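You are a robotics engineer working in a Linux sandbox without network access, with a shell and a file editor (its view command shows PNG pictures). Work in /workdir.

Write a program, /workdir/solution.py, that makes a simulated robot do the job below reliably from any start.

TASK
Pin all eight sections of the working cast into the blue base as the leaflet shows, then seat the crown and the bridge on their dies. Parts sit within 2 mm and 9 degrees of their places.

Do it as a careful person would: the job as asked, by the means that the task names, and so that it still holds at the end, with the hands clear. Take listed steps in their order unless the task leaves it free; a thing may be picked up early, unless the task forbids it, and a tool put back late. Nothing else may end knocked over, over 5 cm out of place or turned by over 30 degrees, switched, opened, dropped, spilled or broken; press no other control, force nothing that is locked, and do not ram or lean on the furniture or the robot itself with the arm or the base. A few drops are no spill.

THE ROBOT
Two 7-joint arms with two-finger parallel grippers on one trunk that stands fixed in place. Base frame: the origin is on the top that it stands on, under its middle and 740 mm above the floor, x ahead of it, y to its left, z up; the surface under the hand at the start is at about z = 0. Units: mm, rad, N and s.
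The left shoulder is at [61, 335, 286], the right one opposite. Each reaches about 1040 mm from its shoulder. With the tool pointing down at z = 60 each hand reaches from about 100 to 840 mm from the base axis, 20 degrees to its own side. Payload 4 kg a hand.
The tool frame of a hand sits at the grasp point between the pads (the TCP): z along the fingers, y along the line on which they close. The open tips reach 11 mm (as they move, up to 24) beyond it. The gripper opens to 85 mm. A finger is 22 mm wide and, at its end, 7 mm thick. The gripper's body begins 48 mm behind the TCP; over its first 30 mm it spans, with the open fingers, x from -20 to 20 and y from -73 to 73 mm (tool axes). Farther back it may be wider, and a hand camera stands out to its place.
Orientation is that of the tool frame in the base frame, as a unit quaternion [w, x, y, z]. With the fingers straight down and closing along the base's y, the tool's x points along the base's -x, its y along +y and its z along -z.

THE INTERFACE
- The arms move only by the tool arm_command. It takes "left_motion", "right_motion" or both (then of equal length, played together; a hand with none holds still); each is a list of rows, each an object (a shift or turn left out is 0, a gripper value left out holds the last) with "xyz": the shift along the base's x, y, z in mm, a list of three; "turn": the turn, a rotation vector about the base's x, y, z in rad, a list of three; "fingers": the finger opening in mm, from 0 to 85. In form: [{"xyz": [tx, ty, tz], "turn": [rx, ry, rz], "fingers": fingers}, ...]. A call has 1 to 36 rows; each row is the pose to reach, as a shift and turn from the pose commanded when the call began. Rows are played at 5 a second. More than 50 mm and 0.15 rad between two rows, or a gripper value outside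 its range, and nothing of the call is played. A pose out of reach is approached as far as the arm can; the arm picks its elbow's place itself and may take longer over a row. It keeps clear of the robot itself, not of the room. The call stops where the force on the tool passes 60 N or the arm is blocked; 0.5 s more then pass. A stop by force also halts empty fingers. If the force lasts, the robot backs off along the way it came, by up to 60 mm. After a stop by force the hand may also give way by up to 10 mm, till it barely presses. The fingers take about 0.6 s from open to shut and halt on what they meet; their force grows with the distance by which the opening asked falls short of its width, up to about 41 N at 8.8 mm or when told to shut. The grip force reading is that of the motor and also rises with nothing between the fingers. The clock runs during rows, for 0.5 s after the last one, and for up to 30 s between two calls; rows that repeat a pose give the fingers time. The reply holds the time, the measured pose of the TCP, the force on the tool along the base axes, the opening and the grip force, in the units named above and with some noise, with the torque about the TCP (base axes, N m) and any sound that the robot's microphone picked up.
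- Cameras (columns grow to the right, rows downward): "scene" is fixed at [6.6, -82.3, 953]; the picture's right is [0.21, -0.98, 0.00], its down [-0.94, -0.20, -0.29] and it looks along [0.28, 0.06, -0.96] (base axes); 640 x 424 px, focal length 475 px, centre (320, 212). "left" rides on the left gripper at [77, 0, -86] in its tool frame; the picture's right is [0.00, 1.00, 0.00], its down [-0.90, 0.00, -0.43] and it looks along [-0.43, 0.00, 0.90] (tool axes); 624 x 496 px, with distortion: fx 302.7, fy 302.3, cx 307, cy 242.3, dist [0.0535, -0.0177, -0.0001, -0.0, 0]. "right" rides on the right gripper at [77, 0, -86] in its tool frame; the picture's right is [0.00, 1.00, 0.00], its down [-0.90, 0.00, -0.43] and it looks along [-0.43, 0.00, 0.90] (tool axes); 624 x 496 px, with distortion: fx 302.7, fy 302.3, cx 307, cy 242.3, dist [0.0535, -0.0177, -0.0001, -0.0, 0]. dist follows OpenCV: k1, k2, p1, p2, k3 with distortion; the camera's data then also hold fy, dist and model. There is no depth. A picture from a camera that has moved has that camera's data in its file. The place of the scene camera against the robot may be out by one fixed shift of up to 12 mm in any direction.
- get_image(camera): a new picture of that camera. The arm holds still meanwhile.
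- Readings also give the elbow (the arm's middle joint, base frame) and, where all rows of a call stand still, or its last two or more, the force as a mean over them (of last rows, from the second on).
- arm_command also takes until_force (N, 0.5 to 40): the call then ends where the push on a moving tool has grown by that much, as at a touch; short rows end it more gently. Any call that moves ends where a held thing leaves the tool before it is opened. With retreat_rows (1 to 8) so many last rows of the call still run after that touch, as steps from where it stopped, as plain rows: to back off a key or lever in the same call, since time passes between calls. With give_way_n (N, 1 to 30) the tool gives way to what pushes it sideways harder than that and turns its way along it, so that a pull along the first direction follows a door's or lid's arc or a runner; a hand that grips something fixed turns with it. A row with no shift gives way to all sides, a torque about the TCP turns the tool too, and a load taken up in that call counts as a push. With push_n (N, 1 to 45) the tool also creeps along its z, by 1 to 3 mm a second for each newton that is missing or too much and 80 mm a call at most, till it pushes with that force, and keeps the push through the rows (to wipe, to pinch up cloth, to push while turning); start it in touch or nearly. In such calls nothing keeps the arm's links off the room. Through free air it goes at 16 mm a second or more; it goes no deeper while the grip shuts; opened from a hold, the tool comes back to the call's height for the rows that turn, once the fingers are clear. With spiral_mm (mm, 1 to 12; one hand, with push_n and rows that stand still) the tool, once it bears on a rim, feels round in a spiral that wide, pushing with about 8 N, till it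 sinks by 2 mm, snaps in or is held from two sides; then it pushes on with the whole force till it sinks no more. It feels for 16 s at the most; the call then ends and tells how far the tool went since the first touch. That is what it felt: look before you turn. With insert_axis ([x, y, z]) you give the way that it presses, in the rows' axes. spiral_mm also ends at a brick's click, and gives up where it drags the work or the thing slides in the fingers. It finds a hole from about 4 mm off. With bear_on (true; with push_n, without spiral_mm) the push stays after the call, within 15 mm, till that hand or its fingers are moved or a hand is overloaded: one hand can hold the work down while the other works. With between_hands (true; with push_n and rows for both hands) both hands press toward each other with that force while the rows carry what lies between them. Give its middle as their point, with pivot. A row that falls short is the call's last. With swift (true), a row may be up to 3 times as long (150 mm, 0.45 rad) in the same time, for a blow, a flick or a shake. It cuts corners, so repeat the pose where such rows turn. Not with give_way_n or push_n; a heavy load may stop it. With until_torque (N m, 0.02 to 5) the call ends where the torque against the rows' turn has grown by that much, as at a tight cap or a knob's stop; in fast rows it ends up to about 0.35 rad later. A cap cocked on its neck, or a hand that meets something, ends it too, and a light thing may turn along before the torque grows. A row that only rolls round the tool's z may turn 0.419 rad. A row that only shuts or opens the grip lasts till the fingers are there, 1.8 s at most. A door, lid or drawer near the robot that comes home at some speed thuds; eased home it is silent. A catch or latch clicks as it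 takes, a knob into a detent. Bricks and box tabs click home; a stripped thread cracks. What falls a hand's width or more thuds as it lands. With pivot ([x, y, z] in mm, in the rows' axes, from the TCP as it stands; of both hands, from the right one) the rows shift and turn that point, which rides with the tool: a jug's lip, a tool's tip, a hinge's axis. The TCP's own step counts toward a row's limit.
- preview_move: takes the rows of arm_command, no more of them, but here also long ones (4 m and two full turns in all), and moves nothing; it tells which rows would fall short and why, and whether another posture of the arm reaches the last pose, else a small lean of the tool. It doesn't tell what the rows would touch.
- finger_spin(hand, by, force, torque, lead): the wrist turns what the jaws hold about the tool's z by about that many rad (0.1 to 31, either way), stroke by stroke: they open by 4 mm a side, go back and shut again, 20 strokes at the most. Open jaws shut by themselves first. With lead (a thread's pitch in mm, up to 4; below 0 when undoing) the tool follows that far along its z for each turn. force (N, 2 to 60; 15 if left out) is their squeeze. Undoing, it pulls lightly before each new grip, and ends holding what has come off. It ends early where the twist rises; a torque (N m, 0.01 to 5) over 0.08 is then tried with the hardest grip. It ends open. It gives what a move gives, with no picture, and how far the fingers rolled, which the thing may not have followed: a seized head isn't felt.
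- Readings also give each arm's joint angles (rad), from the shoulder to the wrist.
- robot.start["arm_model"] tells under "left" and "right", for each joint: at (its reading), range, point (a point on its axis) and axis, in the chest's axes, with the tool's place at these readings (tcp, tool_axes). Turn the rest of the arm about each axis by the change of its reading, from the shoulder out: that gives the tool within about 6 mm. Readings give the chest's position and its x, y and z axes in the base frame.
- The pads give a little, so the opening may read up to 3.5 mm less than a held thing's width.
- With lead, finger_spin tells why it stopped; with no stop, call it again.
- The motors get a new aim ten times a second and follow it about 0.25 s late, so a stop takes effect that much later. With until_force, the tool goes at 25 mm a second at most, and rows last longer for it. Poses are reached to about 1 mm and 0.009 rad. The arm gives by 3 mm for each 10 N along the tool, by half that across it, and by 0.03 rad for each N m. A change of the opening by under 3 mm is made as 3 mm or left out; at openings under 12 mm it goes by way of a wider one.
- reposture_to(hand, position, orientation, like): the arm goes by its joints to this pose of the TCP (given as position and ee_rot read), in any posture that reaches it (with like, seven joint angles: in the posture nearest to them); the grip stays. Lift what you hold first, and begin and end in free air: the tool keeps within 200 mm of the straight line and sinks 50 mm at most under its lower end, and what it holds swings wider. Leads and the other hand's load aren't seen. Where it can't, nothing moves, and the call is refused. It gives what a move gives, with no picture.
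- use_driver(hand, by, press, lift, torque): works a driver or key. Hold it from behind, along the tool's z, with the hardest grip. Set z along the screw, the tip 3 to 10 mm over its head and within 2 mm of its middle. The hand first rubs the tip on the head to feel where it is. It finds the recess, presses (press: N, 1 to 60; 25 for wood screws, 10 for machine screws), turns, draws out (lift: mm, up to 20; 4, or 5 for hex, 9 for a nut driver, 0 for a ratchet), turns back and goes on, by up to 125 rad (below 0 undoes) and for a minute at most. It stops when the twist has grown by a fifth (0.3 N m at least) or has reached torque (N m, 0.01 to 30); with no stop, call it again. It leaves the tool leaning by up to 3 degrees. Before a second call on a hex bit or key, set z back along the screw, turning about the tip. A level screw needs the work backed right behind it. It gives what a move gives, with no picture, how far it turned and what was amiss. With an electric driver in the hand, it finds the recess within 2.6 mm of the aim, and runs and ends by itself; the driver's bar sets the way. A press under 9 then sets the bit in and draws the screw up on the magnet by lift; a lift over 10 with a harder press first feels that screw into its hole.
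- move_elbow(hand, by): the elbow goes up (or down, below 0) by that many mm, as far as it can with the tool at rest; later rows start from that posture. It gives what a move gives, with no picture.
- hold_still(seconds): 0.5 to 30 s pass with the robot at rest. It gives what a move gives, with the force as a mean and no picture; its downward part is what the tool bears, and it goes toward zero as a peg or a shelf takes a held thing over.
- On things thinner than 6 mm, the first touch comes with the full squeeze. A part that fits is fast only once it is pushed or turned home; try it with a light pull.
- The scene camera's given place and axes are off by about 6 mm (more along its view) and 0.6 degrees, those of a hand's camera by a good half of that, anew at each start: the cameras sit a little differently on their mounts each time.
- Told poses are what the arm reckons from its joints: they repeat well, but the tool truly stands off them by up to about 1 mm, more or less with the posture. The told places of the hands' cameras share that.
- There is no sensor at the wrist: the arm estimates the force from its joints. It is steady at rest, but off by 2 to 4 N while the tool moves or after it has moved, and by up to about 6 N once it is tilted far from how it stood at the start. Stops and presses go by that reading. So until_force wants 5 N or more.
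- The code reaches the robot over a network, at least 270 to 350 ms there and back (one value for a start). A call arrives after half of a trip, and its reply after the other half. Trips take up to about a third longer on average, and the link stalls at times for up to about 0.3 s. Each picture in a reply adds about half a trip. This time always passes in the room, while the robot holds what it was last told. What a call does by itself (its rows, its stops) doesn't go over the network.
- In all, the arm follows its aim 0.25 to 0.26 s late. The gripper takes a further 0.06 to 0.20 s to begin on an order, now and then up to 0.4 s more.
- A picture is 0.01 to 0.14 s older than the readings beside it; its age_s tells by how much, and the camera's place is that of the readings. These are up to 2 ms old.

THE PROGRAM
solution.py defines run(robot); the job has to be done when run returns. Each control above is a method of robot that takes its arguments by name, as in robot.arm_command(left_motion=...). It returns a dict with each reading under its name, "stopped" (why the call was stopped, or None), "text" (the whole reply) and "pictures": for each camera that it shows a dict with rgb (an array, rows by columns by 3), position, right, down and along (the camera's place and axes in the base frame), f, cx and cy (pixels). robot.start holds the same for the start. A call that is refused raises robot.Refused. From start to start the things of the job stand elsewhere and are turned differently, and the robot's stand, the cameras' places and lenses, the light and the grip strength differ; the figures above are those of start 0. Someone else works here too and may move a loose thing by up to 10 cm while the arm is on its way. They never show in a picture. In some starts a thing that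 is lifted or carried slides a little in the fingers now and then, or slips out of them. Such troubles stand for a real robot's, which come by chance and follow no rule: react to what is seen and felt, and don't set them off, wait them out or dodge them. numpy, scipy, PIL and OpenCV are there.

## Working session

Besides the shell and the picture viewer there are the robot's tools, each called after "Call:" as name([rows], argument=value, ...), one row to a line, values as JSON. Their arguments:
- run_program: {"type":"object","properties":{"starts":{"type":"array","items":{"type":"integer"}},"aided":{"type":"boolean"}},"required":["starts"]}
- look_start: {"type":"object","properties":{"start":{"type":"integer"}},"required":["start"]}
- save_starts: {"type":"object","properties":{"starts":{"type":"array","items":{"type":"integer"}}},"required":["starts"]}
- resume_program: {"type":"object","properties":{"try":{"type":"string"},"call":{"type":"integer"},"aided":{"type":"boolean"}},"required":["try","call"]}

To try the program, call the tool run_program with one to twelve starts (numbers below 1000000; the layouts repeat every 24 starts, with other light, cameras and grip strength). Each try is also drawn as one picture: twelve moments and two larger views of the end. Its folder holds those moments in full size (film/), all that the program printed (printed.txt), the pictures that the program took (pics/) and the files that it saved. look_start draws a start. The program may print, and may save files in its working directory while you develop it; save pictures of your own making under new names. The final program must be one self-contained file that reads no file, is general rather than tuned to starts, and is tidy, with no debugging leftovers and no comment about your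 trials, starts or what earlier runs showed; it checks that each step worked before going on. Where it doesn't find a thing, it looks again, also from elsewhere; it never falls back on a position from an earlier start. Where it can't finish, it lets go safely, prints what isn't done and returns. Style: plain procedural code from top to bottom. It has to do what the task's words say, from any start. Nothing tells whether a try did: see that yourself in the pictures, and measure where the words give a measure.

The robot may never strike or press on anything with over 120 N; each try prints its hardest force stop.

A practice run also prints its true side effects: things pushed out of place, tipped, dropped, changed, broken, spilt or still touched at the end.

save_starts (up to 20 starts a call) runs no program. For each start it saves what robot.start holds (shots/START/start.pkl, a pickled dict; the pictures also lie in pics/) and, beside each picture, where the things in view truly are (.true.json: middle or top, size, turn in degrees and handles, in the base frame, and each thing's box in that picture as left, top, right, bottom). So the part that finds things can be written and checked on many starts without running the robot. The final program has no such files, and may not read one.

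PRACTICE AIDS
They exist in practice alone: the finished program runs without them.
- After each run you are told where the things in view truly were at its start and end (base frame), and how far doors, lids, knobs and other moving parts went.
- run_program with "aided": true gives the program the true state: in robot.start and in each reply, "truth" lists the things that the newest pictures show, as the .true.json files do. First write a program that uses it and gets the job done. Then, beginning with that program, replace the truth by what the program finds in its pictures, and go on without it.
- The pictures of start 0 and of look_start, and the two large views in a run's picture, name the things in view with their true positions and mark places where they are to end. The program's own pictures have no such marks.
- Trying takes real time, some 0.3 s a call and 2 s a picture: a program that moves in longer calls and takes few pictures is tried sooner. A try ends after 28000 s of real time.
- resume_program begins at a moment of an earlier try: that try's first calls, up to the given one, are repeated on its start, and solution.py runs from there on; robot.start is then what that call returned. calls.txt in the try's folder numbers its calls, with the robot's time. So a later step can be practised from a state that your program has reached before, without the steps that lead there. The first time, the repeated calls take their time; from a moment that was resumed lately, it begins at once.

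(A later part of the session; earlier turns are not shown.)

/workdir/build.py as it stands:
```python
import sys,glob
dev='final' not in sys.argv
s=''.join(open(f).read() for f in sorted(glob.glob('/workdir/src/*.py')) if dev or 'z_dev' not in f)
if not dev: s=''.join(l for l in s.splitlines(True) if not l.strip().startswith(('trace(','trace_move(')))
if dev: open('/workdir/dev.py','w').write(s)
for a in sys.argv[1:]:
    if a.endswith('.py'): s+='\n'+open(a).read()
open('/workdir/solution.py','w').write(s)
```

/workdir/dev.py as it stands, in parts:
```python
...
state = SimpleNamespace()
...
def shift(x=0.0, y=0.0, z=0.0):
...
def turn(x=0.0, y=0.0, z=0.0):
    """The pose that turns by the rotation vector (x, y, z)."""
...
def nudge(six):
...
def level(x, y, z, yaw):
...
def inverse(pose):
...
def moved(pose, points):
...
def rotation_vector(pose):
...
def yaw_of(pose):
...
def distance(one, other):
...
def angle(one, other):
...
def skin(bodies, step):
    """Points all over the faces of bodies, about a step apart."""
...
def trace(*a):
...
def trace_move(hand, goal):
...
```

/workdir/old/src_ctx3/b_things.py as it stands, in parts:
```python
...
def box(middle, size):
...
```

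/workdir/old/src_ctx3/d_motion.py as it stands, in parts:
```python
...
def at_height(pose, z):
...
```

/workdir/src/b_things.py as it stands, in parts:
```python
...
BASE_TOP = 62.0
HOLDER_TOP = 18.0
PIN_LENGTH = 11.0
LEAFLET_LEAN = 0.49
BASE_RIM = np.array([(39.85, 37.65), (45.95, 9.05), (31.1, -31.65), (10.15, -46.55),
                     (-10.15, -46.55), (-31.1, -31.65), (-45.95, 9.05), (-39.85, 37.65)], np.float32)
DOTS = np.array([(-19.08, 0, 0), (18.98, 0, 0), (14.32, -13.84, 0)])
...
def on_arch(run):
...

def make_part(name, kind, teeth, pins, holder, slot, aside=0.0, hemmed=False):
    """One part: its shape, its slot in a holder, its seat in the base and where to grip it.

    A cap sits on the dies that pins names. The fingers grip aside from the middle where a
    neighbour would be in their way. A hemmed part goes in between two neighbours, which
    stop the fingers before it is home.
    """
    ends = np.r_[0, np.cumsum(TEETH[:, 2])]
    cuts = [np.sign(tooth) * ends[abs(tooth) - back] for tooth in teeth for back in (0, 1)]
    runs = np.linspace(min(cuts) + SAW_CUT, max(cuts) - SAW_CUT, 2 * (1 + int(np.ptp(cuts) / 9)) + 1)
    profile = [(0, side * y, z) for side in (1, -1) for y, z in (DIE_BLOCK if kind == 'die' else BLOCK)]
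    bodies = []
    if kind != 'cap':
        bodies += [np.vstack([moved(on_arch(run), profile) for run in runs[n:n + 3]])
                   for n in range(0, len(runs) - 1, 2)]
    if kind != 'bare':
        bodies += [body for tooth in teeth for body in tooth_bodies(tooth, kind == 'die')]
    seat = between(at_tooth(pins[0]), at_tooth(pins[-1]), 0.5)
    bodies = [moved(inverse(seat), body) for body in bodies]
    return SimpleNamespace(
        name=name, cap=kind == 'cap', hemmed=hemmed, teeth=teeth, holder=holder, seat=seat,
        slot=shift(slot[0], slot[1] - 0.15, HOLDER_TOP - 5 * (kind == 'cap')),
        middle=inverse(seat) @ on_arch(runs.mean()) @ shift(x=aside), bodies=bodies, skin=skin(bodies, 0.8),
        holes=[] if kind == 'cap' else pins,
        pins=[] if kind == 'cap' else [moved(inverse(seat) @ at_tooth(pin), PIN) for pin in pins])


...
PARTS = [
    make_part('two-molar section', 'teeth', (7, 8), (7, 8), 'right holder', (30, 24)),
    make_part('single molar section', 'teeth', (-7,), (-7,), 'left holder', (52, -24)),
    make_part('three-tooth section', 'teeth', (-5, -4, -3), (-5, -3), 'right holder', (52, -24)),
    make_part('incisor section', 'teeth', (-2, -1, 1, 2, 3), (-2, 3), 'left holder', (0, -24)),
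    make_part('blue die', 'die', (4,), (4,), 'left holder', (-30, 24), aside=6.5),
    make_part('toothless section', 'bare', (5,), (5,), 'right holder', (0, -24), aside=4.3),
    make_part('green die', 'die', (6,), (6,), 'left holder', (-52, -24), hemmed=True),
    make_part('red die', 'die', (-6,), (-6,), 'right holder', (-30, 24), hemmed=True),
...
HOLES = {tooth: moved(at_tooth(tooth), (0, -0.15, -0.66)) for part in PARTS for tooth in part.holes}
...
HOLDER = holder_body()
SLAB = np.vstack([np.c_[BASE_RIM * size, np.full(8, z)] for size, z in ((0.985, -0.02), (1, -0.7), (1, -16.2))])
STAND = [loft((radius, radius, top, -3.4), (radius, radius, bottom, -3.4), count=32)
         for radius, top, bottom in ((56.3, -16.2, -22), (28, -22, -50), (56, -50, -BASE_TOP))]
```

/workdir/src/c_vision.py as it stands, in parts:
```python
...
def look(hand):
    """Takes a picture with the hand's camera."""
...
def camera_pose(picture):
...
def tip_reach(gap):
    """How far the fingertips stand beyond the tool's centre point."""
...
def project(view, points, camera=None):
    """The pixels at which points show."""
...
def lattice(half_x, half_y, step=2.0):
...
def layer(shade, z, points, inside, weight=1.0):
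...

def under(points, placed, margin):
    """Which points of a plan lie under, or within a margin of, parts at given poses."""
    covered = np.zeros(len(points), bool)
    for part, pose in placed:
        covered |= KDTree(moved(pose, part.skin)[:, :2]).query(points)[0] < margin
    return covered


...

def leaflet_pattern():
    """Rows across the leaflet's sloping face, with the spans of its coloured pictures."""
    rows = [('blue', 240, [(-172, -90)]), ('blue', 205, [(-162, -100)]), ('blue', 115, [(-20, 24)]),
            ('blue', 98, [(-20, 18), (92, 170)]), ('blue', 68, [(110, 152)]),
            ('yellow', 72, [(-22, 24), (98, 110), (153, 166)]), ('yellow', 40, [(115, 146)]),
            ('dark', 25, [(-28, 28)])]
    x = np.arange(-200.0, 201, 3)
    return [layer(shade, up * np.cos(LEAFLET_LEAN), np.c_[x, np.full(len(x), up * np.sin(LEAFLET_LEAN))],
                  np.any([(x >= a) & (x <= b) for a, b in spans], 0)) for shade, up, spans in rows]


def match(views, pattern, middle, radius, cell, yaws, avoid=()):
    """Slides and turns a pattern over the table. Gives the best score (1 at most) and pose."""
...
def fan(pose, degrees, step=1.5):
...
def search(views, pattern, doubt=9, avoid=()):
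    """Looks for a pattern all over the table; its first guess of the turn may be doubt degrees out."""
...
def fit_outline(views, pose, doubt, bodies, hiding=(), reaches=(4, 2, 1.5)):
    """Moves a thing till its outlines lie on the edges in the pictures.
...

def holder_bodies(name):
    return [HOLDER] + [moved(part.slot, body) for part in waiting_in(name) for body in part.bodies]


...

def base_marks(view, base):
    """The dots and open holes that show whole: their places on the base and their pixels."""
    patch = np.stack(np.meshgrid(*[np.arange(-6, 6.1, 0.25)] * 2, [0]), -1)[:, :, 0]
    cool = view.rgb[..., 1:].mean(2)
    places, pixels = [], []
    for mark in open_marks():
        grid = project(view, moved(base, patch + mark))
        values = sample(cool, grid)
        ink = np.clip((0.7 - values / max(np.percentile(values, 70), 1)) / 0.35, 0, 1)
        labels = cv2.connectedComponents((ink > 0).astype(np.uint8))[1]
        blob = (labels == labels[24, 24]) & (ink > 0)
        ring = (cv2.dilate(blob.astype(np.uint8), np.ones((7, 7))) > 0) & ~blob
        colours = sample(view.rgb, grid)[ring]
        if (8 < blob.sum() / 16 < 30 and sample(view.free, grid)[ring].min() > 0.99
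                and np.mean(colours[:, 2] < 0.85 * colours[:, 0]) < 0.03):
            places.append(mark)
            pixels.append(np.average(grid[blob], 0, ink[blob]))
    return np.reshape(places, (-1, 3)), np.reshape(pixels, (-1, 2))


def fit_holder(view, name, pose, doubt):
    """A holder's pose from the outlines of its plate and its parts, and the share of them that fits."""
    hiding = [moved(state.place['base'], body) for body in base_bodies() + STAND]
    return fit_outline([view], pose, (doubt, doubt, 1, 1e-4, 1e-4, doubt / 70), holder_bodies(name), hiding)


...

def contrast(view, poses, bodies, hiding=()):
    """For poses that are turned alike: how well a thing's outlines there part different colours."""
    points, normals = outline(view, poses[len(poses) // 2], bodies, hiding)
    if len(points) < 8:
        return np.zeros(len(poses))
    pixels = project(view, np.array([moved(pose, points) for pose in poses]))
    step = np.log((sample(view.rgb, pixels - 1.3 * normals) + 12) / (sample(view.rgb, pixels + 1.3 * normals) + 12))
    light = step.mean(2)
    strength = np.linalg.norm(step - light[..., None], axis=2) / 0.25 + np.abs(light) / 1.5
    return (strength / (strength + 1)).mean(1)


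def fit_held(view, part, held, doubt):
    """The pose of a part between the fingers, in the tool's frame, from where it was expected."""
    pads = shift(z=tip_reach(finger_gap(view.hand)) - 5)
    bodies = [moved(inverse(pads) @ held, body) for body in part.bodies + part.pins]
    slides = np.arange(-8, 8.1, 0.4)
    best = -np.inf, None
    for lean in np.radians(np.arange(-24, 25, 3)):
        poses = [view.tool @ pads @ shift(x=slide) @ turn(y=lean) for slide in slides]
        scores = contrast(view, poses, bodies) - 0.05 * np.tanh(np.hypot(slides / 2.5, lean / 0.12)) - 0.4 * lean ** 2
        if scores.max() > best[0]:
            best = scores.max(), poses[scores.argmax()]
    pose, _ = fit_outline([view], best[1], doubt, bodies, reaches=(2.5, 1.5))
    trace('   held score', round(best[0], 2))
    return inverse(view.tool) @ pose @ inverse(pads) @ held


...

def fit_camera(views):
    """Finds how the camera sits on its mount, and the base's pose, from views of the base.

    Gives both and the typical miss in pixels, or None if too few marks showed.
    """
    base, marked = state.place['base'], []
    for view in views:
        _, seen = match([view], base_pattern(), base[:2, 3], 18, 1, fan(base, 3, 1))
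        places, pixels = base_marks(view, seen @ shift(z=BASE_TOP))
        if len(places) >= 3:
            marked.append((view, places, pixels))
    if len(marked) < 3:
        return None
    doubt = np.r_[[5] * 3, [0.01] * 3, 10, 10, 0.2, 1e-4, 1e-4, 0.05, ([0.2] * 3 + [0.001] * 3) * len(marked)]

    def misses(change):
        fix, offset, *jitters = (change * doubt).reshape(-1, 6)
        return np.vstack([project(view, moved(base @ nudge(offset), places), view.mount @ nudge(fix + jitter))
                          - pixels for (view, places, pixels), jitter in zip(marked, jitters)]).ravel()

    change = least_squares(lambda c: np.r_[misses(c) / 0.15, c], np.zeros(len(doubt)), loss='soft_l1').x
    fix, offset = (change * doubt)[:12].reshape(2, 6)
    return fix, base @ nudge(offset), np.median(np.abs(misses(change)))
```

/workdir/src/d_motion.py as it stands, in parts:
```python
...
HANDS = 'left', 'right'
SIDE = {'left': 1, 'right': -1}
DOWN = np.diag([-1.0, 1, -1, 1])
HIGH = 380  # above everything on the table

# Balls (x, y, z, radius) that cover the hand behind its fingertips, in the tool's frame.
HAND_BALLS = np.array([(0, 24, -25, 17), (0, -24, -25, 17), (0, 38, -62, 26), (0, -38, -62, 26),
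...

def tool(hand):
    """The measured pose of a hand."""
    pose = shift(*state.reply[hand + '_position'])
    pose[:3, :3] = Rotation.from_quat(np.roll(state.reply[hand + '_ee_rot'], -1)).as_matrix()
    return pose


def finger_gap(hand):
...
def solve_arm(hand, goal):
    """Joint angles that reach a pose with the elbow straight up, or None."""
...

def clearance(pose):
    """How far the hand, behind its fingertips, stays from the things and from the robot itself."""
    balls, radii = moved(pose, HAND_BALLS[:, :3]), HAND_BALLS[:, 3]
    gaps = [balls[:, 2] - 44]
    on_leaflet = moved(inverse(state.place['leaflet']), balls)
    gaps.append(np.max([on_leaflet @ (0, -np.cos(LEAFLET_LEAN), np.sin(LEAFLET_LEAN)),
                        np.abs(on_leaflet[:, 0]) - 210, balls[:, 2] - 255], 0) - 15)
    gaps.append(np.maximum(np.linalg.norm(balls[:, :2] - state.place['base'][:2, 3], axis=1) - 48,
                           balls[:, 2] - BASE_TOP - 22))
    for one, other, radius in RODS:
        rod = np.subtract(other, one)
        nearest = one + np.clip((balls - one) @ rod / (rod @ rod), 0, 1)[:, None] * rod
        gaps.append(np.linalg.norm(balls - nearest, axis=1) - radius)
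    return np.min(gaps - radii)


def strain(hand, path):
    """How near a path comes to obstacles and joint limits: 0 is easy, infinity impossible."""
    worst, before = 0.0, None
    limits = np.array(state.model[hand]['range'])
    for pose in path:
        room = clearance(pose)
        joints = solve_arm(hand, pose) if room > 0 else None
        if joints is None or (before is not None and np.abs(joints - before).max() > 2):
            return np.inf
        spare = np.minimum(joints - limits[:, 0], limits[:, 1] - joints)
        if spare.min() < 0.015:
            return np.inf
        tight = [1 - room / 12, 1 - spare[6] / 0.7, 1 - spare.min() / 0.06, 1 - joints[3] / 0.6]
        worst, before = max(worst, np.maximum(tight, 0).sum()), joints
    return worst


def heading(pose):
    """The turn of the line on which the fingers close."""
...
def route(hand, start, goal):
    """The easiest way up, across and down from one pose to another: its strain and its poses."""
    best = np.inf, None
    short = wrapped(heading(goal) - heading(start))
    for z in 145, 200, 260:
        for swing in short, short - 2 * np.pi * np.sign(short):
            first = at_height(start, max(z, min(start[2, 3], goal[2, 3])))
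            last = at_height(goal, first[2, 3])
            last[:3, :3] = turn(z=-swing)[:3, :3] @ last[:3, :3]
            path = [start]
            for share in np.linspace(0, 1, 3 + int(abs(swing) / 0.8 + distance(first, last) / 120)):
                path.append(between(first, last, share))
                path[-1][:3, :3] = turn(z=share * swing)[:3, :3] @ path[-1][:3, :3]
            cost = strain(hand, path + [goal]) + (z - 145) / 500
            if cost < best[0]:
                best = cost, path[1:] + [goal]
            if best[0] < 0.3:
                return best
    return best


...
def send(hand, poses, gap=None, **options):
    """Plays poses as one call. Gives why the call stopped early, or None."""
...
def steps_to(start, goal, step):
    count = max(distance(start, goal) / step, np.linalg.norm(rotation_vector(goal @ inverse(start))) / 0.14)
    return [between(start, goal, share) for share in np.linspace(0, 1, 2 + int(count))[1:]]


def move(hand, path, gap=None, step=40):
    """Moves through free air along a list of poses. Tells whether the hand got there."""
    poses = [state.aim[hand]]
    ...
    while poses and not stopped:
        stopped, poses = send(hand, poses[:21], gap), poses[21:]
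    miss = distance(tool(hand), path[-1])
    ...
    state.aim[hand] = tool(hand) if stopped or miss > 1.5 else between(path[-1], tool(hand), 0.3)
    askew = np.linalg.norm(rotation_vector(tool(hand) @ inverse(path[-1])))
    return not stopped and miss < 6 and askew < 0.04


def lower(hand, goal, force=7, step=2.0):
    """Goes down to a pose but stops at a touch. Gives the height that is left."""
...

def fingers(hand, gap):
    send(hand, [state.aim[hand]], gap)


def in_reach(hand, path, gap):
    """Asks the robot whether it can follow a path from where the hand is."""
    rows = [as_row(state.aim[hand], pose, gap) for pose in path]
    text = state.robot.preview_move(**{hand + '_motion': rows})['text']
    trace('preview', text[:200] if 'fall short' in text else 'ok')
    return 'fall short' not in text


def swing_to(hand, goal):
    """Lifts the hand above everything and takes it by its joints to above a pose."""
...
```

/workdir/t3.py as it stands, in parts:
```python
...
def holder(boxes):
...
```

```bash
cd /workdir && python - <<'E'
s=open('src/b_things.py').read()
s=s.replace("holder, slot, aside=0.0, hemmed=False):","holder, slot):")
a=s.index('    """One part: its shape'); b=s.index("    ends = np.r_[0, np.cumsum")
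s=s[:a]+'''    """One part: its shape, its slot in a holder and its seat in the base.

    pins names the teeth that have a pin under them or, for a cap, a die. reach tells how far
    above its seat a part first meets the base or its dies.
    """
'''+s[b:]
s=s.replace("name=name, cap=kind == 'cap', hemmed=hemmed, teeth=teeth, holder=holder, seat=seat,","name=name, cap=kind == 'cap', teeth=teeth, holder=holder, seat=seat, reach=5.6 if kind == 'cap' else 11.0,")
s=s.replace("on_arch(runs.mean()) @ shift(x=aside),","on_arch(runs.mean()),").replace(", aside=6.5","").replace(", aside=4.3","").replace(", hemmed=True","").replace("PIN_LENGTH = 11.0\n","")
s=s.replace("HOLDER_TOP = 18.0\n","HOLDER_TOP = 18.0\nHOLDERS = 'left holder', 'right holder'\n")
s+='''SKIN = dict(dict.fromkeys(HOLDERS, skin([HOLDER], 1.8)), base=skin([SLAB] + STAND, 1.8))


# state.place holds the poses of the base, the holders and the leaflet. state.where tells for each
# part whether it is on the base or on its holder; it is None for a part that is held or lies loose.

def parts_on(name):
    return [part for part in PARTS if state.where[part.name] == name]


def fitting(part, name):
    return part.seat if name == 'base' else part.slot


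def home(part, name):
    """The pose of a part that sits in the base or in its holder."""
    return state.place[name] @ fitting(part, name)


def bodies_of(name):
    """The base or a holder with the parts on it, in its own frame."""
    parts = [moved(fitting(part, name), body) for part in parts_on(name) for body in part.bodies]
    return [SLAB if name == 'base' else HOLDER] + parts


def all_bodies(but=None):
    """All that stands on the work place, but for the base or one holder."""
    bodies = [moved(state.place[name], body) for name in SKIN if name != but for body in bodies_of(name)]
    return bodies + [moved(state.place['base'], body) for body in STAND]
'''
open('src/b_things.py','w').write(s)

s=open('src/c_vision.py').read()
a=s.index('def under('); b=s.index('def leaflet_pattern')
s=s[:a]+'''def under(points, name, margin, but=None):
    """Which points of the base's or a holder's plan lie within a margin of the parts on it."""
    covered = np.zeros(len(points), bool)
    for part in parts_on(name):
        if part.name != but:
            covered |= KDTree(moved(fitting(part, name), part.skin)[:, :2]).query(points)[0] < margin
    return covered


def open_marks():
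    """The base's dots and those of its holes that are still open."""
    filled = [hole for part in parts_on('base') for hole in part.holes]
    return np.vstack([DOTS] + [place for hole, place in HOLES.items() if hole not in filled])


def base_pattern():
    points = lattice(56, 56)
    points = points[np.hypot(*points.T) < 57]
    depth = np.array([cv2.pointPolygonTest(BASE_RIM, tuple(p), True) for p in points])
    covered, yellow = under(points, 'base', 5), under(points, 'base', 1)
    top = points[(depth > 3) & ~covered]
    spots = (np.abs(top[:, None] - open_marks()[:, :2]) <= 2).all(2).any(1)
    pattern = [layer('blue', BASE_TOP - 5, points[~covered], depth[~covered] > 0),
               layer('spot', BASE_TOP, top, spots, 0.7 * (1 - covered[depth > 0].mean()) ** 2)]
    return pattern + [layer('yellow', BASE_TOP + 10, points, yellow, 3 * yellow.mean())] * bool(yellow.any())


def holder_pattern(name):
    points = lattice(85, 55)
    top = (np.abs(points) < (71, 42)).all(1)
    covered, yellow = under(points, name, 1), under(points, name, 1, but='bridge')
    pattern = [layer('dark', HOLDER_TOP - 8, points[~covered], top[~covered])]
    return pattern + [layer('yellow', HOLDER_TOP + 10, points[top], yellow[top])] * bool(yellow.any())


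'''+s[b:]
a=s.index('def holder_bodies'); b=s.index('def base_marks'); s=s[:a]+s[b:]
a=s.index('def fit_holder'); b=s.index('def contrast')
s=s[:a]+'''def fit_marks(view, base):
    """Sharpens the base's pose by its dots and holes."""
    places, pixels = base_marks(view, base)
    doubt = np.array([0.08, 0.08, 0.05, 1e-4, 1e-4, 0.001])

    def residuals(change):
        return np.r_[(project(view, moved(base @ nudge(change * doubt), places)) - pixels).ravel() / 0.2, change]

    return base @ nudge(least_squares(residuals, np.zeros(6), loss='soft_l1').x * doubt)


def locate(view, name, hiding=()):
    """Measures where the base or a holder stands, even if it was moved. Tells whether it showed."""
    last = state.place[name]
    pattern = base_pattern() if name == 'base' else holder_pattern(name)
    others = [state.place[other] for other in HOLDERS if other != name]
    _, rough = match([view], pattern, last[:2, 3], 130, 4, fan(last, 45, 5), others)
    _, rough = match([view], pattern, rough[:2, 3], 9, 1, fan(rough, 6))
    doubt = (2, 2, 0.5, 1e-4, 1e-4, 0.02)
    fits = [fit_outline([view], pose, doubt, bodies_of(name), all_bodies(but=name) + list(hiding), (5, 2.5, 1.5))
            for pose in (last, at_height(rough, last[2, 3]))]
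    pose, share = fits[fits[1][1] > fits[0][1] + 0.05]
    trace('locate', name, (inverse(last) @ pose)[:3, 3], round(np.degrees(yaw_of(pose) - yaw_of(last)), 2), round(fits[0][1], 2), round(fits[1][1], 2))
    if share > 0.45:
        state.place[name] = fit_marks(view, pose) if name == 'base' else pose
    return share > 0.45


'''+s[b:]
a=s.index('def fit_held'); b=s.index('def fit_camera')
s=s[:a]+'''def fit_held(view, part, held, depth_doubt):
    """The pose of a part between the fingers, in the tool's frame, from where it was thought to be.

    One picture hardly shows how deep the part sits, so that is only let vary by depth_doubt.
    """
    pads = shift(z=tip_reach(finger_gap(view.hand)) - 5)
    bodies = [moved(inverse(pads) @ held, body) for body in part.bodies + part.pins]
    slides = np.arange(-8, 8.1, 0.4)
    best = -np.inf, None
    for lean in np.radians(np.arange(-24, 25, 3)):
        poses = [view.tool @ pads @ shift(x=slide) @ turn(y=lean) for slide in slides]
        scores = contrast(view, poses, bodies) - 0.05 * np.tanh(np.hypot(slides / 2.5, lean / 0.12)) - 0.4 * lean ** 2
        if scores.max() > best[0]:
            best = scores.max(), poses[scores.argmax()]
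    pose, share = fit_outline([view], best[1], (1, 0.2, depth_doubt, 0.002, 0.02, 0.01), bodies, reaches=(2.5, 1.5))
    seen = inverse(view.tool) @ pose @ inverse(pads) @ held
    trace('held', (seen - held)[:3, 3], np.degrees(rotation_vector(seen @ inverse(held))), round(best[0], 2), round(share, 2))
    return seen


def sitting(view, part, name):
    """The shares of a part's outlines that fit if it is home, and if it stands proud of its home."""
    shares = [fit_outline([view], shift(z=z) @ home(part, name), (0.2, 0.2, 0.4, 0.005, 0.005, 0.02),
                          part.bodies, all_bodies(), (2, 1.5))[1] for z in (0, 3, 5, 7, 9)]
    trace('sitting', part.name, np.array(shares))
    return shares[0], max(shares[1:])


'''+s[b:]
open('src/c_vision.py','w').write(s)

s=open('src/d_motion.py').read()
a=s.index("# Balls (x, y, z, radius)"); b=s.index("def tool(hand)")
s=s[:a]+'''# Balls (x, y, z, radius) in the tool's frame: those that cover the hand behind its fingertips,
# and the fuller ones that the robot keeps clear of itself.
HAND_BALLS = np.array([(0, 24, -25, 17), (0, -24, -25, 17), (0, 38, -62, 26), (0, -38, -62, 26),
                       (0, 0, -100, 42), (-45, 0, -105, 26), (82, 0, -98, 24), (62, 0, -160, 36),
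                       (0, 0, -160, 46), (0, 0, -230, 50), (0, 0, -310, 60)], float)
GUARD_BALLS = np.array([(0, 32, -36, 47), (0, -32, -36, 47), (0, 0, -91, 44), (-46, 0, -109, 21), (87, 0, -95, 16),
                        (52, 0, -156, 47), (0, 0, -154, 47), (0, 0, -231, 36), (0, 0, -328, 41)], float)


def robot_rods(hand):
    """Rods (one end, other end, radius) for the camera mast, the arms' columns and the other, parked arm."""
    other = -330 * SIDE[hand]
    rods = [((-3, 0, 39), (-181, 0, 948), 23), ((60, other, 286), (105, 1.2 * other, 700), 63)]
    for y in 330, -330:
        rods += [((60, y, 0), (60, y, 150), 41), ((60, y, 190), (60, y, 286), 64)]
    return rods


'''+s[b:]
s=s.replace("HIGH = 380  # above everything on the table\n","CARRY = 136  # at this height a hand and its load clear the cast\nHIGH = 380  # above everything on the table\n")
a=s.index("def clearance"); b=s.index("def strain")
s=s[:a]+'''def map_obstacles(without=None):
    """Gathers points on all that stands on the work place, for the tests of clearance."""
    points = [moved(state.place[name], SKIN[name]) for name in SKIN]
    points += [moved(home(part, name), part.skin) for name in SKIN for part in parts_on(name) if part is not without]
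    state.obstacles = KDTree(np.vstack(points))


def clearance(hand, pose):
    """How far the hand, behind its fingertips, stays from the things and from the robot itself."""
    balls = moved(pose, HAND_BALLS[:, :3])
    on_leaflet = moved(inverse(state.place['leaflet']), balls)
    off_leaflet = np.max([on_leaflet @ (0, -np.cos(LEAFLET_LEAN), np.sin(LEAFLET_LEAN)),
                          np.abs(on_leaflet[:, 0]) - 210, balls[:, 2] - 255], 0) - 15
    off_things = state.obstacles.query(balls, distance_upper_bound=80)[0]
    room = np.min([balls[:, 2] - 2, off_leaflet, off_things - 2] - HAND_BALLS[:, 3])
    balls = moved(pose, GUARD_BALLS[:, :3])
    for one, other, radius in robot_rods(hand):
        rod = np.subtract(other, one)
        nearest = one + np.clip((balls - one) @ rod / (rod @ rod), 0, 1)[:, None] * rod
        room = min(room, np.min(np.linalg.norm(balls - nearest, axis=1) - radius - GUARD_BALLS[:, 3]))
    return room


'''+s[b:]
s=s.replace("room = clearance(pose)","room = clearance(hand, pose)")
s=s.replace("for z in 145, 200, 260:","for z in CARRY, 200, 260:").replace("(z - 145) / 500","(z - CARRY) / 200")
s=s.replace("max(distance(start, goal) / step, np.linalg.norm(rotation_vector(goal @ inverse(start))) / 0.14)","max(distance(start, goal) / step, angle(start, goal) / 0.14)")
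s=s.replace('''    askew = np.linalg.norm(rotation_vector(tool(hand) @ inverse(path[-1])))
    return not stopped and miss < 6 and askew < 0.04''','''    return not stopped and miss < 6 and angle(tool(hand), path[-1]) < 0.04''')
a=s.index("def swing_to")
s=s[:a]+'''def aloft(hand, pose):
    """An upright pose above everything, as nearly over a given one as the arm reaches."""
    shoulder = np.array([60, 330 * SIDE[hand]])
    out = pose[:2, 3] - shoulder
    place = shoulder + out * np.clip(np.linalg.norm(out), 220, 520) / np.linalg.norm(out)
    return level(*place, max(HIGH, pose[2, 3]), heading(pose) - np.pi / 2) @ DOWN


def swing_to(hand, goal):
    """Lifts the hand above everything, takes it across by its joints and lets it down to a pose."""
    if tool(hand)[2, 3] < HIGH - 30:
        here = state.aim[hand]
        move(hand, [at_height(here, max(CARRY, here[2, 3])), aloft(hand, here)])
    over = aloft(hand, goal)
    joints = solve_arm(hand, over)
    if joints is None or tool(hand)[2, 3] < HIGH - 45:
        return False
    try:
        state.reply = state.robot.reposture_to(
            hand=hand, position=over[:3, 3].tolist(), like=joints.tolist(),
            orientation=np.roll(Rotation.from_matrix(over[:3, :3]).as_quat(), 1).tolist())
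    except state.robot.Refused as why:
        trace('refused', hand, over[:3, 3], why)
        return False
    arrived = not state.reply['stopped'] and distance(tool(hand), over) < 6
    state.aim[hand] = over if arrived else tool(hand)
    trace_move(hand, over)
    path = [at_height(goal, max(CARRY, goal[2, 3])), goal]
    return arrived and (np.allclose(goal, over) or (in_reach(hand, path) and move(hand, path)))


def park(hand):
    if SIDE[hand] * tool(hand)[1, 3] < 600:
        swing_to(hand, shift(280, 660 * SIDE[hand], HIGH) @ DOWN)


def travel(hand, goal, onward=(), gap=None):
    """Takes a hand to a pose from which it can follow an onward path, with the other hand out of the way."""
    park('left' if hand == 'right' else 'right')
    if state.aim[hand][2, 3] < HIGH - 30 or distance(state.aim[hand], aloft(hand, goal)) < 100:
        path = route(hand, state.aim[hand], goal)[1]
        if path and in_reach(hand, path + list(onward), gap) and move(hand, path):
            return True
    return swing_to(hand, goal) and (not onward or in_reach(hand, onward, gap))

'''
s=s.replace("def in_reach(hand, path, gap):","def in_reach(hand, path, gap=None):")
s=s.replace('''def fingers(hand, gap):
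    send(hand, [state.aim[hand]], gap)
''','''def fingers(hand, gap):
    if abs(gap - state.asked[hand]) > 0.1:
        state.asked[hand] = gap
        send(hand, [state.aim[hand]], gap)


def holding(hand):
    return finger_gap(hand) > state.asked[hand] + 1.3
''')
s=s.replace("def move(hand, path, gap=None, step=40):","def move(hand, path, step=40):").replace("send(hand, poses[:21], gap), poses[21:]","send(hand, poses[:21]), poses[21:]")
open('src/d_motion.py','w').write(s)
E
cat > src/e_job.py <<'E'

# ---------------------------------------------------------------- the survey

def survey():
    """Finds the base, the leaflet and both holders from high up. Tells whether it did."""
    views = []
    order = HANDS if tool('left')[1, 3] + tool('right')[1, 3] < 0 else HANDS[::-1]
    for x, y in (250, 170), (300, 330), (220, 150):
        for hand in order:
            over = shift(x, y * SIDE[hand], 420)
            if swing_to(hand, over @ DOWN):
                for lean in 0, 0.35:
                    move(hand, [over @ turn(y=lean) @ DOWN])
                    views.append(look(hand))
        if not views:
            continue
        found = {'base': search(views, base_pattern(), doubt=180), 'leaflet': search(views, leaflet_pattern())}
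        holders = {name: search(views, holder_pattern(name)) for name in HOLDERS}
        surer, other = sorted(holders, key=lambda name: -holders[name][0])
        found[surer] = holders[surer]
        found[other] = search(views, holder_pattern(other), avoid=[holders[surer][1]])
        trace('survey', {k: (round(float(s), 2), p[:2, 3].round(), round(np.degrees(yaw_of(p)))) for k, (s, p) in found.items()})
        if min(score for score, _ in found.values()) > 0.4:
            state.place = {name: pose for name, (_, pose) in found.items()}
            state.place['base'] = at_height(state.place['base'], BASE_TOP)
            return True
    return False


def calibrate(hand):
    """Views the base from all round to learn how the hand's camera sits. Tells whether it worked."""
    for z in CARRY, 180, 230:
        if hand in state.camera_fix:
            break
        poses = [at_height(state.place['base'], z) @ turn(z=yaw) @ DOWN for yaw in np.radians(np.arange(0, 360, 30))]
        poses = sorted((pose for pose in poses if strain(hand, [pose]) < 0.7), key=lambda p: solve_arm(hand, p)[6])
        if len(poses) < 4:
            continue
        poses = [poses[n] for n in np.linspace(0, len(poses) - 1, 4).round().astype(int)]
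        fingers(hand, 85)
        views = [look(hand) for pose in [shift(z=110) @ poses[0]] + poses if travel(hand, pose)]
        result = fit_camera(views)
        trace('calibration', hand, result and (result[0], result[1][:3, 3], np.degrees(yaw_of(result[1])), result[2]))
        if result and result[2] < 0.25:
            state.camera_fix[hand], state.place['base'] = result[:2]
    return hand in state.camera_fix


# ---------------------------------------------------------------- choosing a grip

PLAY = 8  # the fingers open by this much more than a part's width
ASIDES = np.arange(-9, 9.1, 0.75)


def finger_depths(frame, middle, width):
    """How far along a frame's z open fingers can go before they touch, for each shift along its x."""
    near = state.obstacles.data[state.obstacles.query_ball_point(frame[:3, 3], 60)]
    table = np.c_[frame[:2, 3] + lattice(45, 45, 1.5), np.full(61 ** 2, 0.5)]
    x, y, z = moved(inverse(frame), np.vstack([near, table])).T
    out = np.abs(y - middle) - width / 2
    z = np.where(out > -0.3, z + np.maximum(out - PLAY / 2 - 8, 0) / 0.5, np.inf)
    return np.array([z[np.abs(x - aside) < 11.6].min(initial=np.inf) for aside in ASIDES])


def pinch(points, aside, depth):
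    """Where the pads meet a part's points: the middle, the width, and the size of the lesser patch of contact."""
    points = points[(np.abs(points[:, 0] - aside) < 11) & (points[:, 2] < depth)]
    if len(points) < 20:
        return 0, 0, 0
    low, high = points[:, 1].min(), points[:, 1].max()
    patches = [points[np.abs(points[:, 1] - side) < 0.35] for side in (low, high)]
    return (low + high) / 2, high - low, min(np.linalg.norm(patch.std(0)) for patch in patches)


def best_grip(part, frame, source, target):
    """The best place for the pads when the tool is turned like a frame of the part, or None.

    Where neighbours stop the fingers, the part is let go above its target and drops home.
    """
    points = moved(inverse(frame), part.skin)
    middle, width, _ = pinch(points, 0, np.inf)
    deepest = np.minimum(finger_depths(source @ frame, middle, width) - 2, points[:, 2].max() + 1)
    best = None
    for drop in np.linspace(0, part.reach - 2.6, 4):
        depths = finger_depths(shift(z=drop) @ target @ frame, middle, width) - (0 if drop else 1.5)
        for aside, depth in zip(ASIDES, np.minimum(deepest, depths)):
            y, span, patch = pinch(points, aside, depth)
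            if patch > 1.4 and abs(span - width) < 0.5:
                cost = 4 / patch + 0.7 * drop / part.reach + 0.015 * abs(aside)
                if best is None or cost < best.cost:
                    best = SimpleNamespace(cost=cost, width=span, drop=drop,
                                           grip=frame @ shift(aside, y, depth - tip_reach(span)))
    return best


def plans(part, source, target):
    """Ways to carry a part from one pose to another, easiest first."""
    map_obstacles(without=part)
    grips = []
    for across in 0, 1:
        for tilt in np.radians(np.arange(-64, 65, 8)):
            frame = part.middle @ turn(z=across * np.pi / 2) @ turn(y=tilt) @ DOWN
            leans = np.arccos([-(pose @ frame)[2, 2].clip(-1, 1) for pose in (source, target)])
            grip = best_grip(part, frame, source, target) if leans.max() < 1.25 else None
            if grip:
                grip.cost += 2 * np.linalg.norm(leans) + across
                grips.append(grip)
    found = []
    for grip in sorted(grips, key=lambda grip: grip.cost):
        if len(found) >= 4 and grip.cost > min(plan.cost for plan in found):
            break
        for hand in HANDS:
            for pose in grip.grip, grip.grip @ turn(z=np.pi):
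                if np.isfinite(strain(hand, [source @ pose]) + strain(hand, [target @ pose])):
                    cost, path = route(hand, source @ pose, shift(z=grip.drop) @ target @ pose)
                    if path:
                        found.append(SimpleNamespace(cost=grip.cost + cost + 0.6 * (hand != state.busy), hand=hand,
                                                     grip=pose, width=grip.width, drop=grip.drop, path=path))
    return sorted(found, key=lambda plan: plan.cost)

E
cat > src/f_job.py <<'E'

# ---------------------------------------------------------------- moving one part

def sight(hand, name):
    """Measures where the base or a holder stands; if it doesn't show, looks again from higher up."""
    return locate(look(hand), name) or (move(hand, [aloft(hand, state.aim[hand])]) and locate(look(hand), name))


def pick(part, plan, source):
    """Grips a part and lifts it out. Gives its pose in the tool's frame, or None."""
    hand, origin = plan.hand, state.where[part.name]
    for gap, rise in (70, 36), (plan.width + PLAY, 0):
        fingers(hand, gap)
        if not sight(hand, origin) or distance(source, home(part, origin)) > 15:
            return None
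        source = home(part, origin)
        fingers(hand, plan.width + PLAY)
        move(hand, [at_height(source @ plan.grip, state.aim[hand][2, 3] - 5)])
        if lower(hand, shift(z=rise) @ source @ plan.grip, step=5) > 1.5:
            return None
    state.where[part.name] = None
    fingers(hand, plan.width + 2)
    fingers(hand, plan.width - 3.4)
    if state.reply[hand + '_grasp_force'] < 10 and finger_gap(hand) > plan.width - 2.8:
        fingers(hand, max(plan.width - 6.5, 0))
    if not holding(hand):
        return None
    held = inverse(plan.grip)
    held[[0, 2], 3] = (inverse(tool(hand)) @ source)[[0, 2], 3]
    move(hand, [shift(z=16) @ state.aim[hand]], step=8)
    return held


def carry(hand, goal):
    """Takes a held part to a pose. Tells whether it got there, still held."""
    for _ in range(3):
        near = distance(state.aim[hand], at_height(goal, state.aim[hand][2, 3])) < 3 > 20 * angle(state.aim[hand], goal)
        path = [goal] if near else route(hand, state.aim[hand], goal)[1]
        arrived = bool(path) and move(hand, path)
        if arrived or not holding(hand):
            break
    return arrived and holding(hand)


def show_held(part, hand, held, name):
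    """Takes a picture of a held part, if the arm allows with the bare middle of the base behind it."""
    pose = state.aim[hand]
    eye, middle = (pose @ state.mount[hand])[:3, 3], moved(pose @ held, part.skin.mean(0))
    behind = eye + (middle - eye) * (eye[2] - BASE_TOP) / (eye[2] - middle[2])
    step = (state.place['base'][:3, 3] - behind) * (1, 1, 0)
    for share in (1, 0.5) if name == 'base' and np.linalg.norm(step) < 90 else ():
        goal = shift(*share * step) @ pose
        if np.isfinite(strain(hand, [goal])) and in_reach(hand, [goal, pose]):
            move(hand, [goal])
            break
    return look(hand)


def feel_depth(part, hand, held):
    """Touches a free spot of the base with a held part to learn how deep it sits in the fingers."""
    pose = state.aim[hand]
    points = moved(pose @ held, np.vstack(part.bodies + part.pins))
    lowest = points[points[:, 2].argmin()]
    feet = points[points[:, 2] < lowest[2] + 1.5]
    tips = moved(pose, box((0, 0, tip_reach(finger_gap(hand))), (22, finger_gap(hand) + 16, 0)))
    base = state.place['base']
    standing = KDTree(np.vstack([moved(home(other, 'base'), other.skin)[:, :2] for other in parts_on('base')]
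                                + [base[:2, 3] + (200, 0)]))
    holes = KDTree(moved(base, list(HOLES.values()))[:, :2])
    best = 1.5, None
    for spot in moved(base, np.c_[lattice(24, 30, 3), np.zeros(17 * 21)]):
        step = (spot - feet.mean(0)) * (1, 1, 0)
        room = min(standing.query((np.vstack([points, tips]) + step)[:, :2])[0].min(),
                   holes.query((feet + step)[:, :2])[0].min() - 3,
                   *[cv2.pointPolygonTest(BASE_RIM, tuple(foot[:2]), True) for foot in moved(inverse(base), feet + step)])
        if room > best[0]:
            best = room, step
    if best[1] is not None:
        touch = shift(*best[1][:2], base[2, 3] - lowest[2]) @ pose
        if in_reach(hand, [at_height(touch, pose[2, 3]), touch]) and move(hand, [at_height(touch, pose[2, 3])]):
            lower(hand, shift(z=8) @ touch, step=4)
            extra = lower(hand, shift(z=-7) @ touch, force=6, step=0.7) - 7
            trace('felt', round(extra, 1))
            if abs(extra) < 6:
                held = inverse(touch) @ shift(z=-extra) @ touch @ held
            move(hand, [at_height(touch, pose[2, 3]), pose])
    return held


def insert(part, hand, held, name):
    """Puts a held part into the base or into its holder and lets go. Tells whether it did."""
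    for aside in (0, 0), (0.7, 0), (-0.7, 0), (0, 0), (1.4, 0), (-1.4, 0), (0, 1.2), (0, -1.2):
        if not carry(hand, shift(z=44) @ home(part, name) @ inverse(held)):
            return False
        view = show_held(part, hand, held, name)
        seen = fit_held(view, part, held, 0.05)
        locate(view, name, [moved(view.tool @ seen, body) for body in part.bodies])
        if name == 'base' and np.abs(moved(seen, part.skin) - moved(held, part.skin)).max() > 1.5:
            seen = fit_held(view, part, feel_depth(part, hand, seen), 0.05)
        held = seen
        move(hand, [at_height(home(part, name) @ inverse(held), state.aim[hand][2, 3]),
                    shift(z=30) @ home(part, name) @ inverse(held)])
        view = look(hand)
        if not locate(view, name, [moved(view.tool @ held, body) for body in part.bodies]) or not holding(hand):
            sight(hand, name)
            continue
        goal = home(part, name) @ shift(*aside) @ inverse(held)
        move(hand, [shift(z=part.reach + 16) @ goal])
        left = lower(hand, shift(z=-2) @ goal, step=1) - 2
        trace('LEFT', part.name, aside, round(left, 1), moved(inverse(goal @ held), (tool(hand) @ held)[:3, 3]))
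        if left < part.reach - 1.6 and holding(hand):
            width = finger_gap(hand)
            fingers(hand, width + 1.5)
            fingers(hand, width + 6)
            move(hand, [shift(z=44) @ goal], step=15)
            return True
        move(hand, [shift(z=44) @ goal], step=15)
    return False


def check_seat(part, hand, name):
    fingers(hand, 70)
    view = look(hand)
    locate(view, name)
    sitting(view, part, name)
    state.where[part.name] = name


def transfer(part, source, name):
    """Takes a part to the base or to its holder. Tells whether there was a way to try."""
    for plan in plans(part, source, home(part, name))[:8]:
        hand, start = plan.hand, source @ plan.grip
        trace('plan', round(plan.cost, 2), hand, plan.grip[:3, 0], plan.grip[:3, 3], round(plan.width, 1), plan.drop)
        if calibrate(hand) and travel(hand, shift(z=100) @ start, [start] + plan.path, plan.width + PLAY):
            state.busy = hand
            held = pick(part, plan, source)
            if held is not None and insert(part, hand, held, name):
                check_seat(part, hand, name)
            elif holding(hand):
                trace('STILL HOLDING')
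                if insert(part, hand, held, part.holder):
                    check_seat(part, hand, part.holder)
            else:
                trace('LOST or not picked', state.where[part.name])
                move(hand, [at_height(state.aim[hand], max(CARRY, state.aim[hand][2, 3]))])
                fingers(hand, 85)
                look(hand)
            return True
    return False


def begin(robot):
    state.robot, state.reply = robot, robot.start
    state.model, state.chest = robot.start['arm_model'], robot.start['chest position']
    state.aim = {hand: tool(hand) for hand in HANDS}
    state.asked = {hand: 85 for hand in HANDS}
    state.mount = {hand: inverse(tool(hand)) @ camera_pose(robot.start['pictures'][hand]) for hand in HANDS}
    state.where = {part.name: part.holder for part in PARTS}
    state.camera_fix, state.busy = {}, None


def run(robot):
    begin(robot)
    if not survey():
        print('Not done: the base, the holders and the leaflet were not all found.')
        return
    needed = []
    for part in PARTS:
        ways = plans(part, home(part, part.holder), home(part, 'base'))
        if ways:
            state.busy = ways[0].hand
            needed.append(state.busy)
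    for hand in reversed(dict.fromkeys(needed)):
        calibrate(hand)
        state.busy = hand
    for part in PARTS:
        trace('=====', part.name)
        for _ in range(4):
            if state.where[part.name] != part.holder or not transfer(part, home(part, part.holder), 'base'):
                break
    move(state.busy, [shift(z=100) @ state.aim[state.busy]])
    look(state.busy)
    print('not done', [part.name for part in PARTS if state.where[part.name] != 'base'])
E
python build.py; cat t5.py
```

```text
from dev import *
L=pickle.load(open('layouts.pkl','rb'))
def setup(i):
    d=pickle.load(open(f'shots/{i}/start.pkl','rb')); state.reply=d; state.model,state.chest=d['arm_model'],d['chest position']
    lv=lambda p,z=0: level(p[0],p[1],z,np.radians(p[2]))
    state.place={'base':lv(L[i]['base'],62),'left holder':lv(L[i]['hl']),'right holder':lv(L[i]['hr']),'leaflet':lv(L[i]['leaf'])@shift(0,-97)}
    state.busy=None
if __name__=='__main__':
  for i in range(24):
    setup(i); s=f'{i:2d} '; t=time.time()
    for p in PARTS:
        w=plans(p)
        if not w: s+='   NONE    '; continue
        c,h,g=w[0]; state.busy=h; s+=f'{h[0]}{round(np.degrees(np.arcsin(g[0,2]))):+3d} {c:.1f}|{len(w):<2d} '
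    print(s,round(time.time()-t))
```

```bash
cd /workdir && nproc && cat > t5.py <<'E'
from dev import *
import sys
L=pickle.load(open('layouts.pkl','rb'))
def setup(i):
    d=pickle.load(open(f'shots/{i}/start.pkl','rb')); state.reply=d; state.model,state.chest=d['arm_model'],d['chest position']
    lv=lambda p,z=0: level(p[0],p[1],z,np.radians(p[2]))
    state.place={'base':lv(L[i]['base'],62),'left holder':lv(L[i]['hl'],.6),'right holder':lv(L[i]['hr'],.6),'leaflet':lv(L[i]['leaf'])@shift(0,-97)}
    state.busy=None; state.where={p.name:p.holder for p in PARTS}
def one(i,v=False):
    setup(i); s=f'{i:2d} '; t=time.time()
    for p in PARTS:
        w=plans(p,home(p,p.holder),home(p,'base')); state.where[p.name]='base'
        if not w: s+='   NONE   '; continue
        q=w[0]; state.busy=q.hand; s+=f"{q.hand[0]}{round(np.degrees(np.arcsin(q.grip[0,2]))):+3d}{'x' if abs(q.grip[0,1])>.7 else ' '}{q.cost:3.1f}  "
        if v: print(p.name,moved(q.grip,(0,0,tip_reach(q.width))),round(q.width,1),round(q.drop,1),round(q.cost,2))
    return s+str(round(time.time()-t))
if __name__=='__main__':
    import multiprocessing as mp
    one(6,True)
    print('\n'.join(mp.Pool(4).map(one,range(24))))
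E
OMP_NUM_THREADS=1 OPENBLAS_NUM_THREADS=1 python t5.py
```

```text
2
two-molar section [-0.49  0.03  3.57] 14.7 0.0 1.62
single molar section [-0.02  0.02  1.98] 14.6 0.0 0.93
three-tooth section [ 5.12 -0.29  7.54] 15.8 0.0 2.9
incisor section [ 2.51 -3.68  1.98] 20.3 0.0 2.07
blue die [8.36 0.09 1.98] 14.7 0.0 1.52
toothless section [2.59 0.06 3.52] 14.7 8.4 2.31
green die [0.02 0.12 8.73] 14.8 5.6 2.3
red die [-0.4   0.12  8.09] 14.8 5.6 2.22
bridge [ 0.99 -0.22 16.89] 10.7 2.0 3.11
crown [ 2.98  0.02 19.32] 11.3 2.0 2.65
 0 l +0 1.2  l +0 0.9  l +0 1.0  r +0 2.3  r +0 1.5  l +0 2.4  r +0 2.3  r +0 1.7     NONE   r +0 2.6  20
 1 l +0 1.2  r +0 1.5  r +0 1.0  r +0 1.9  r-16 2.9  r +0 2.2  r-16 3.4  r +0 1.7  r+32 4.7  r -8 3.1  24
 2 l+16 2.1  l +0 1.3  l+16 2.2  l +0 1.7  l +0 1.5  l +8 2.9  l +0 1.7  l +8 2.0     NONE   l +0 2.6  22
 3 l +8 2.9  l +0 0.9     NONE   l +0 1.7  l +0 1.5     NONE   l -8 2.1  l+16 3.5     NONE   l +0 2.6  23
 4 r +0 1.2  l +0 1.8  r +0 2.6  l +0 2.3  l +0 1.5  r +0 2.4  l +0 2.3  l+16 2.8     NONE   l +0 2.6  22
 5 r -8 1.6  l +0x2.5  l+16 1.9  l +0 1.7  l +0 1.5  l +8 2.3  l +0 1.7  l +0 1.7     NONE   l +0 2.6  21
 6 l +8 1.6  l +0 0.9  l+32 2.9  l +0 2.1  l +0 1.5  l +8 2.3  r +0 2.3  r +8 2.2  r+32 3.1  r +0 2.6  22
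 7 r +0 1.2  l +0 1.5  r +0 2.1  l +0 2.3  l +0 1.5  r +0 2.4  l +0 2.4  l +8 2.0     NONE   l +0 2.6  24
 8 l+16 2.1  l +0 0.9  l+16 1.9  l +0 1.7  l +0 1.5  l +0 2.3  l +0 1.7  l +8 2.0     NONE   l +0 2.6  24
 9 l+16 2.1  l +0 0.9     NONE   l +0 1.7  l +0 1.5     NONE   l +0 1.7  l +8 2.0     NONE   l +0 2.6  22
10 r +0 1.3  r +0 0.9  r +0 2.1  l +0 2.3  l +0 1.5  r-16 3.2  r +0 2.0  r -8 2.8  l+32 4.6  l +0 2.6  26
11 r +0 1.3  l +0 1.5  r +0 2.4  l +0 2.3  l +0 1.5  r -8 2.8  l +0 2.3  l +8 2.6     NONE   l +0 2.6  25
12 l +0 1.2  l +0 0.9  l +8 1.7  l +0 1.7  l +0 1.5  l +0 2.0  l +0 1.7  l +0 1.7     NONE   l +0 2.6  21
13 r -8 1.6  r +0 0.9  l+24 3.0  l +0 1.7  l +0 1.5  l+16 2.8  l +0 1.7  l +8 2.2  l+32 3.1  l +0 2.6  24
14 l +0 1.3  l +0 0.9  l+48 5.5  l +0 1.7  l +0 1.5  l +0 2.4  l +0 1.7  l +0 1.7     NONE   l +0 2.6  25
15 r +0 1.5  l +0 1.5  r +0 2.0  l +0 2.3  l +0 1.5  l+16 2.8  l +0 1.7  r +0 2.3  l+32 4.0  l +0 2.6  24
16 r +0 1.2  l +0x4.2  l+16 2.0  l +0 2.6  l +0 1.5  r +0 2.4  l +0 2.3  l +0 1.7     NONE   l +0 2.9  28
17 l +8 1.7  l +0 0.9     NONE   l +0 1.7  l +0 1.5  l+16 3.1  l -8 2.1  l +0 1.7  r+32 3.7  r +0 2.6  23
18 l +0 1.2  r -8 2.1  r +0 1.0  r-16 2.9  l +0 2.2  l +0 1.8  r-24 3.9  r +0 1.7     NONE   r-16 3.6  24
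19 l +0 1.2  l +0 0.9  l +0 1.9  l +0 1.7  l +0 1.5  l +0 1.9  l +0 1.7  l -8 2.2  l+32 3.1  l +0 2.6  23
20 l +0 1.2  r +0 1.5  r +0 1.0  r-16 2.7  l +0 2.6  l +0 1.8  r-16 3.2  r +0 1.7     NONE   r -8 3.1  25
21 r +0 1.8  r +0 0.9  l+16 2.5  l +0 1.9  l +0 1.5  l +8 2.3  l +0 1.7  l +8 2.1     NONE   l +0 2.6  21
22 l +0 1.2  l+16 1.8  r +0 1.6  r-16 2.7  l +0 2.2  l +0 1.8  l +0 2.0  r +0 2.3     NONE   r -8 3.0  25
23 r +0 1.2  l +0 1.5  r +8 2.0  l +0 2.3  l +0 1.5  r +0 2.4  l +0 2.3  l +8 2.0     NONE   l +0 2.6  20
```

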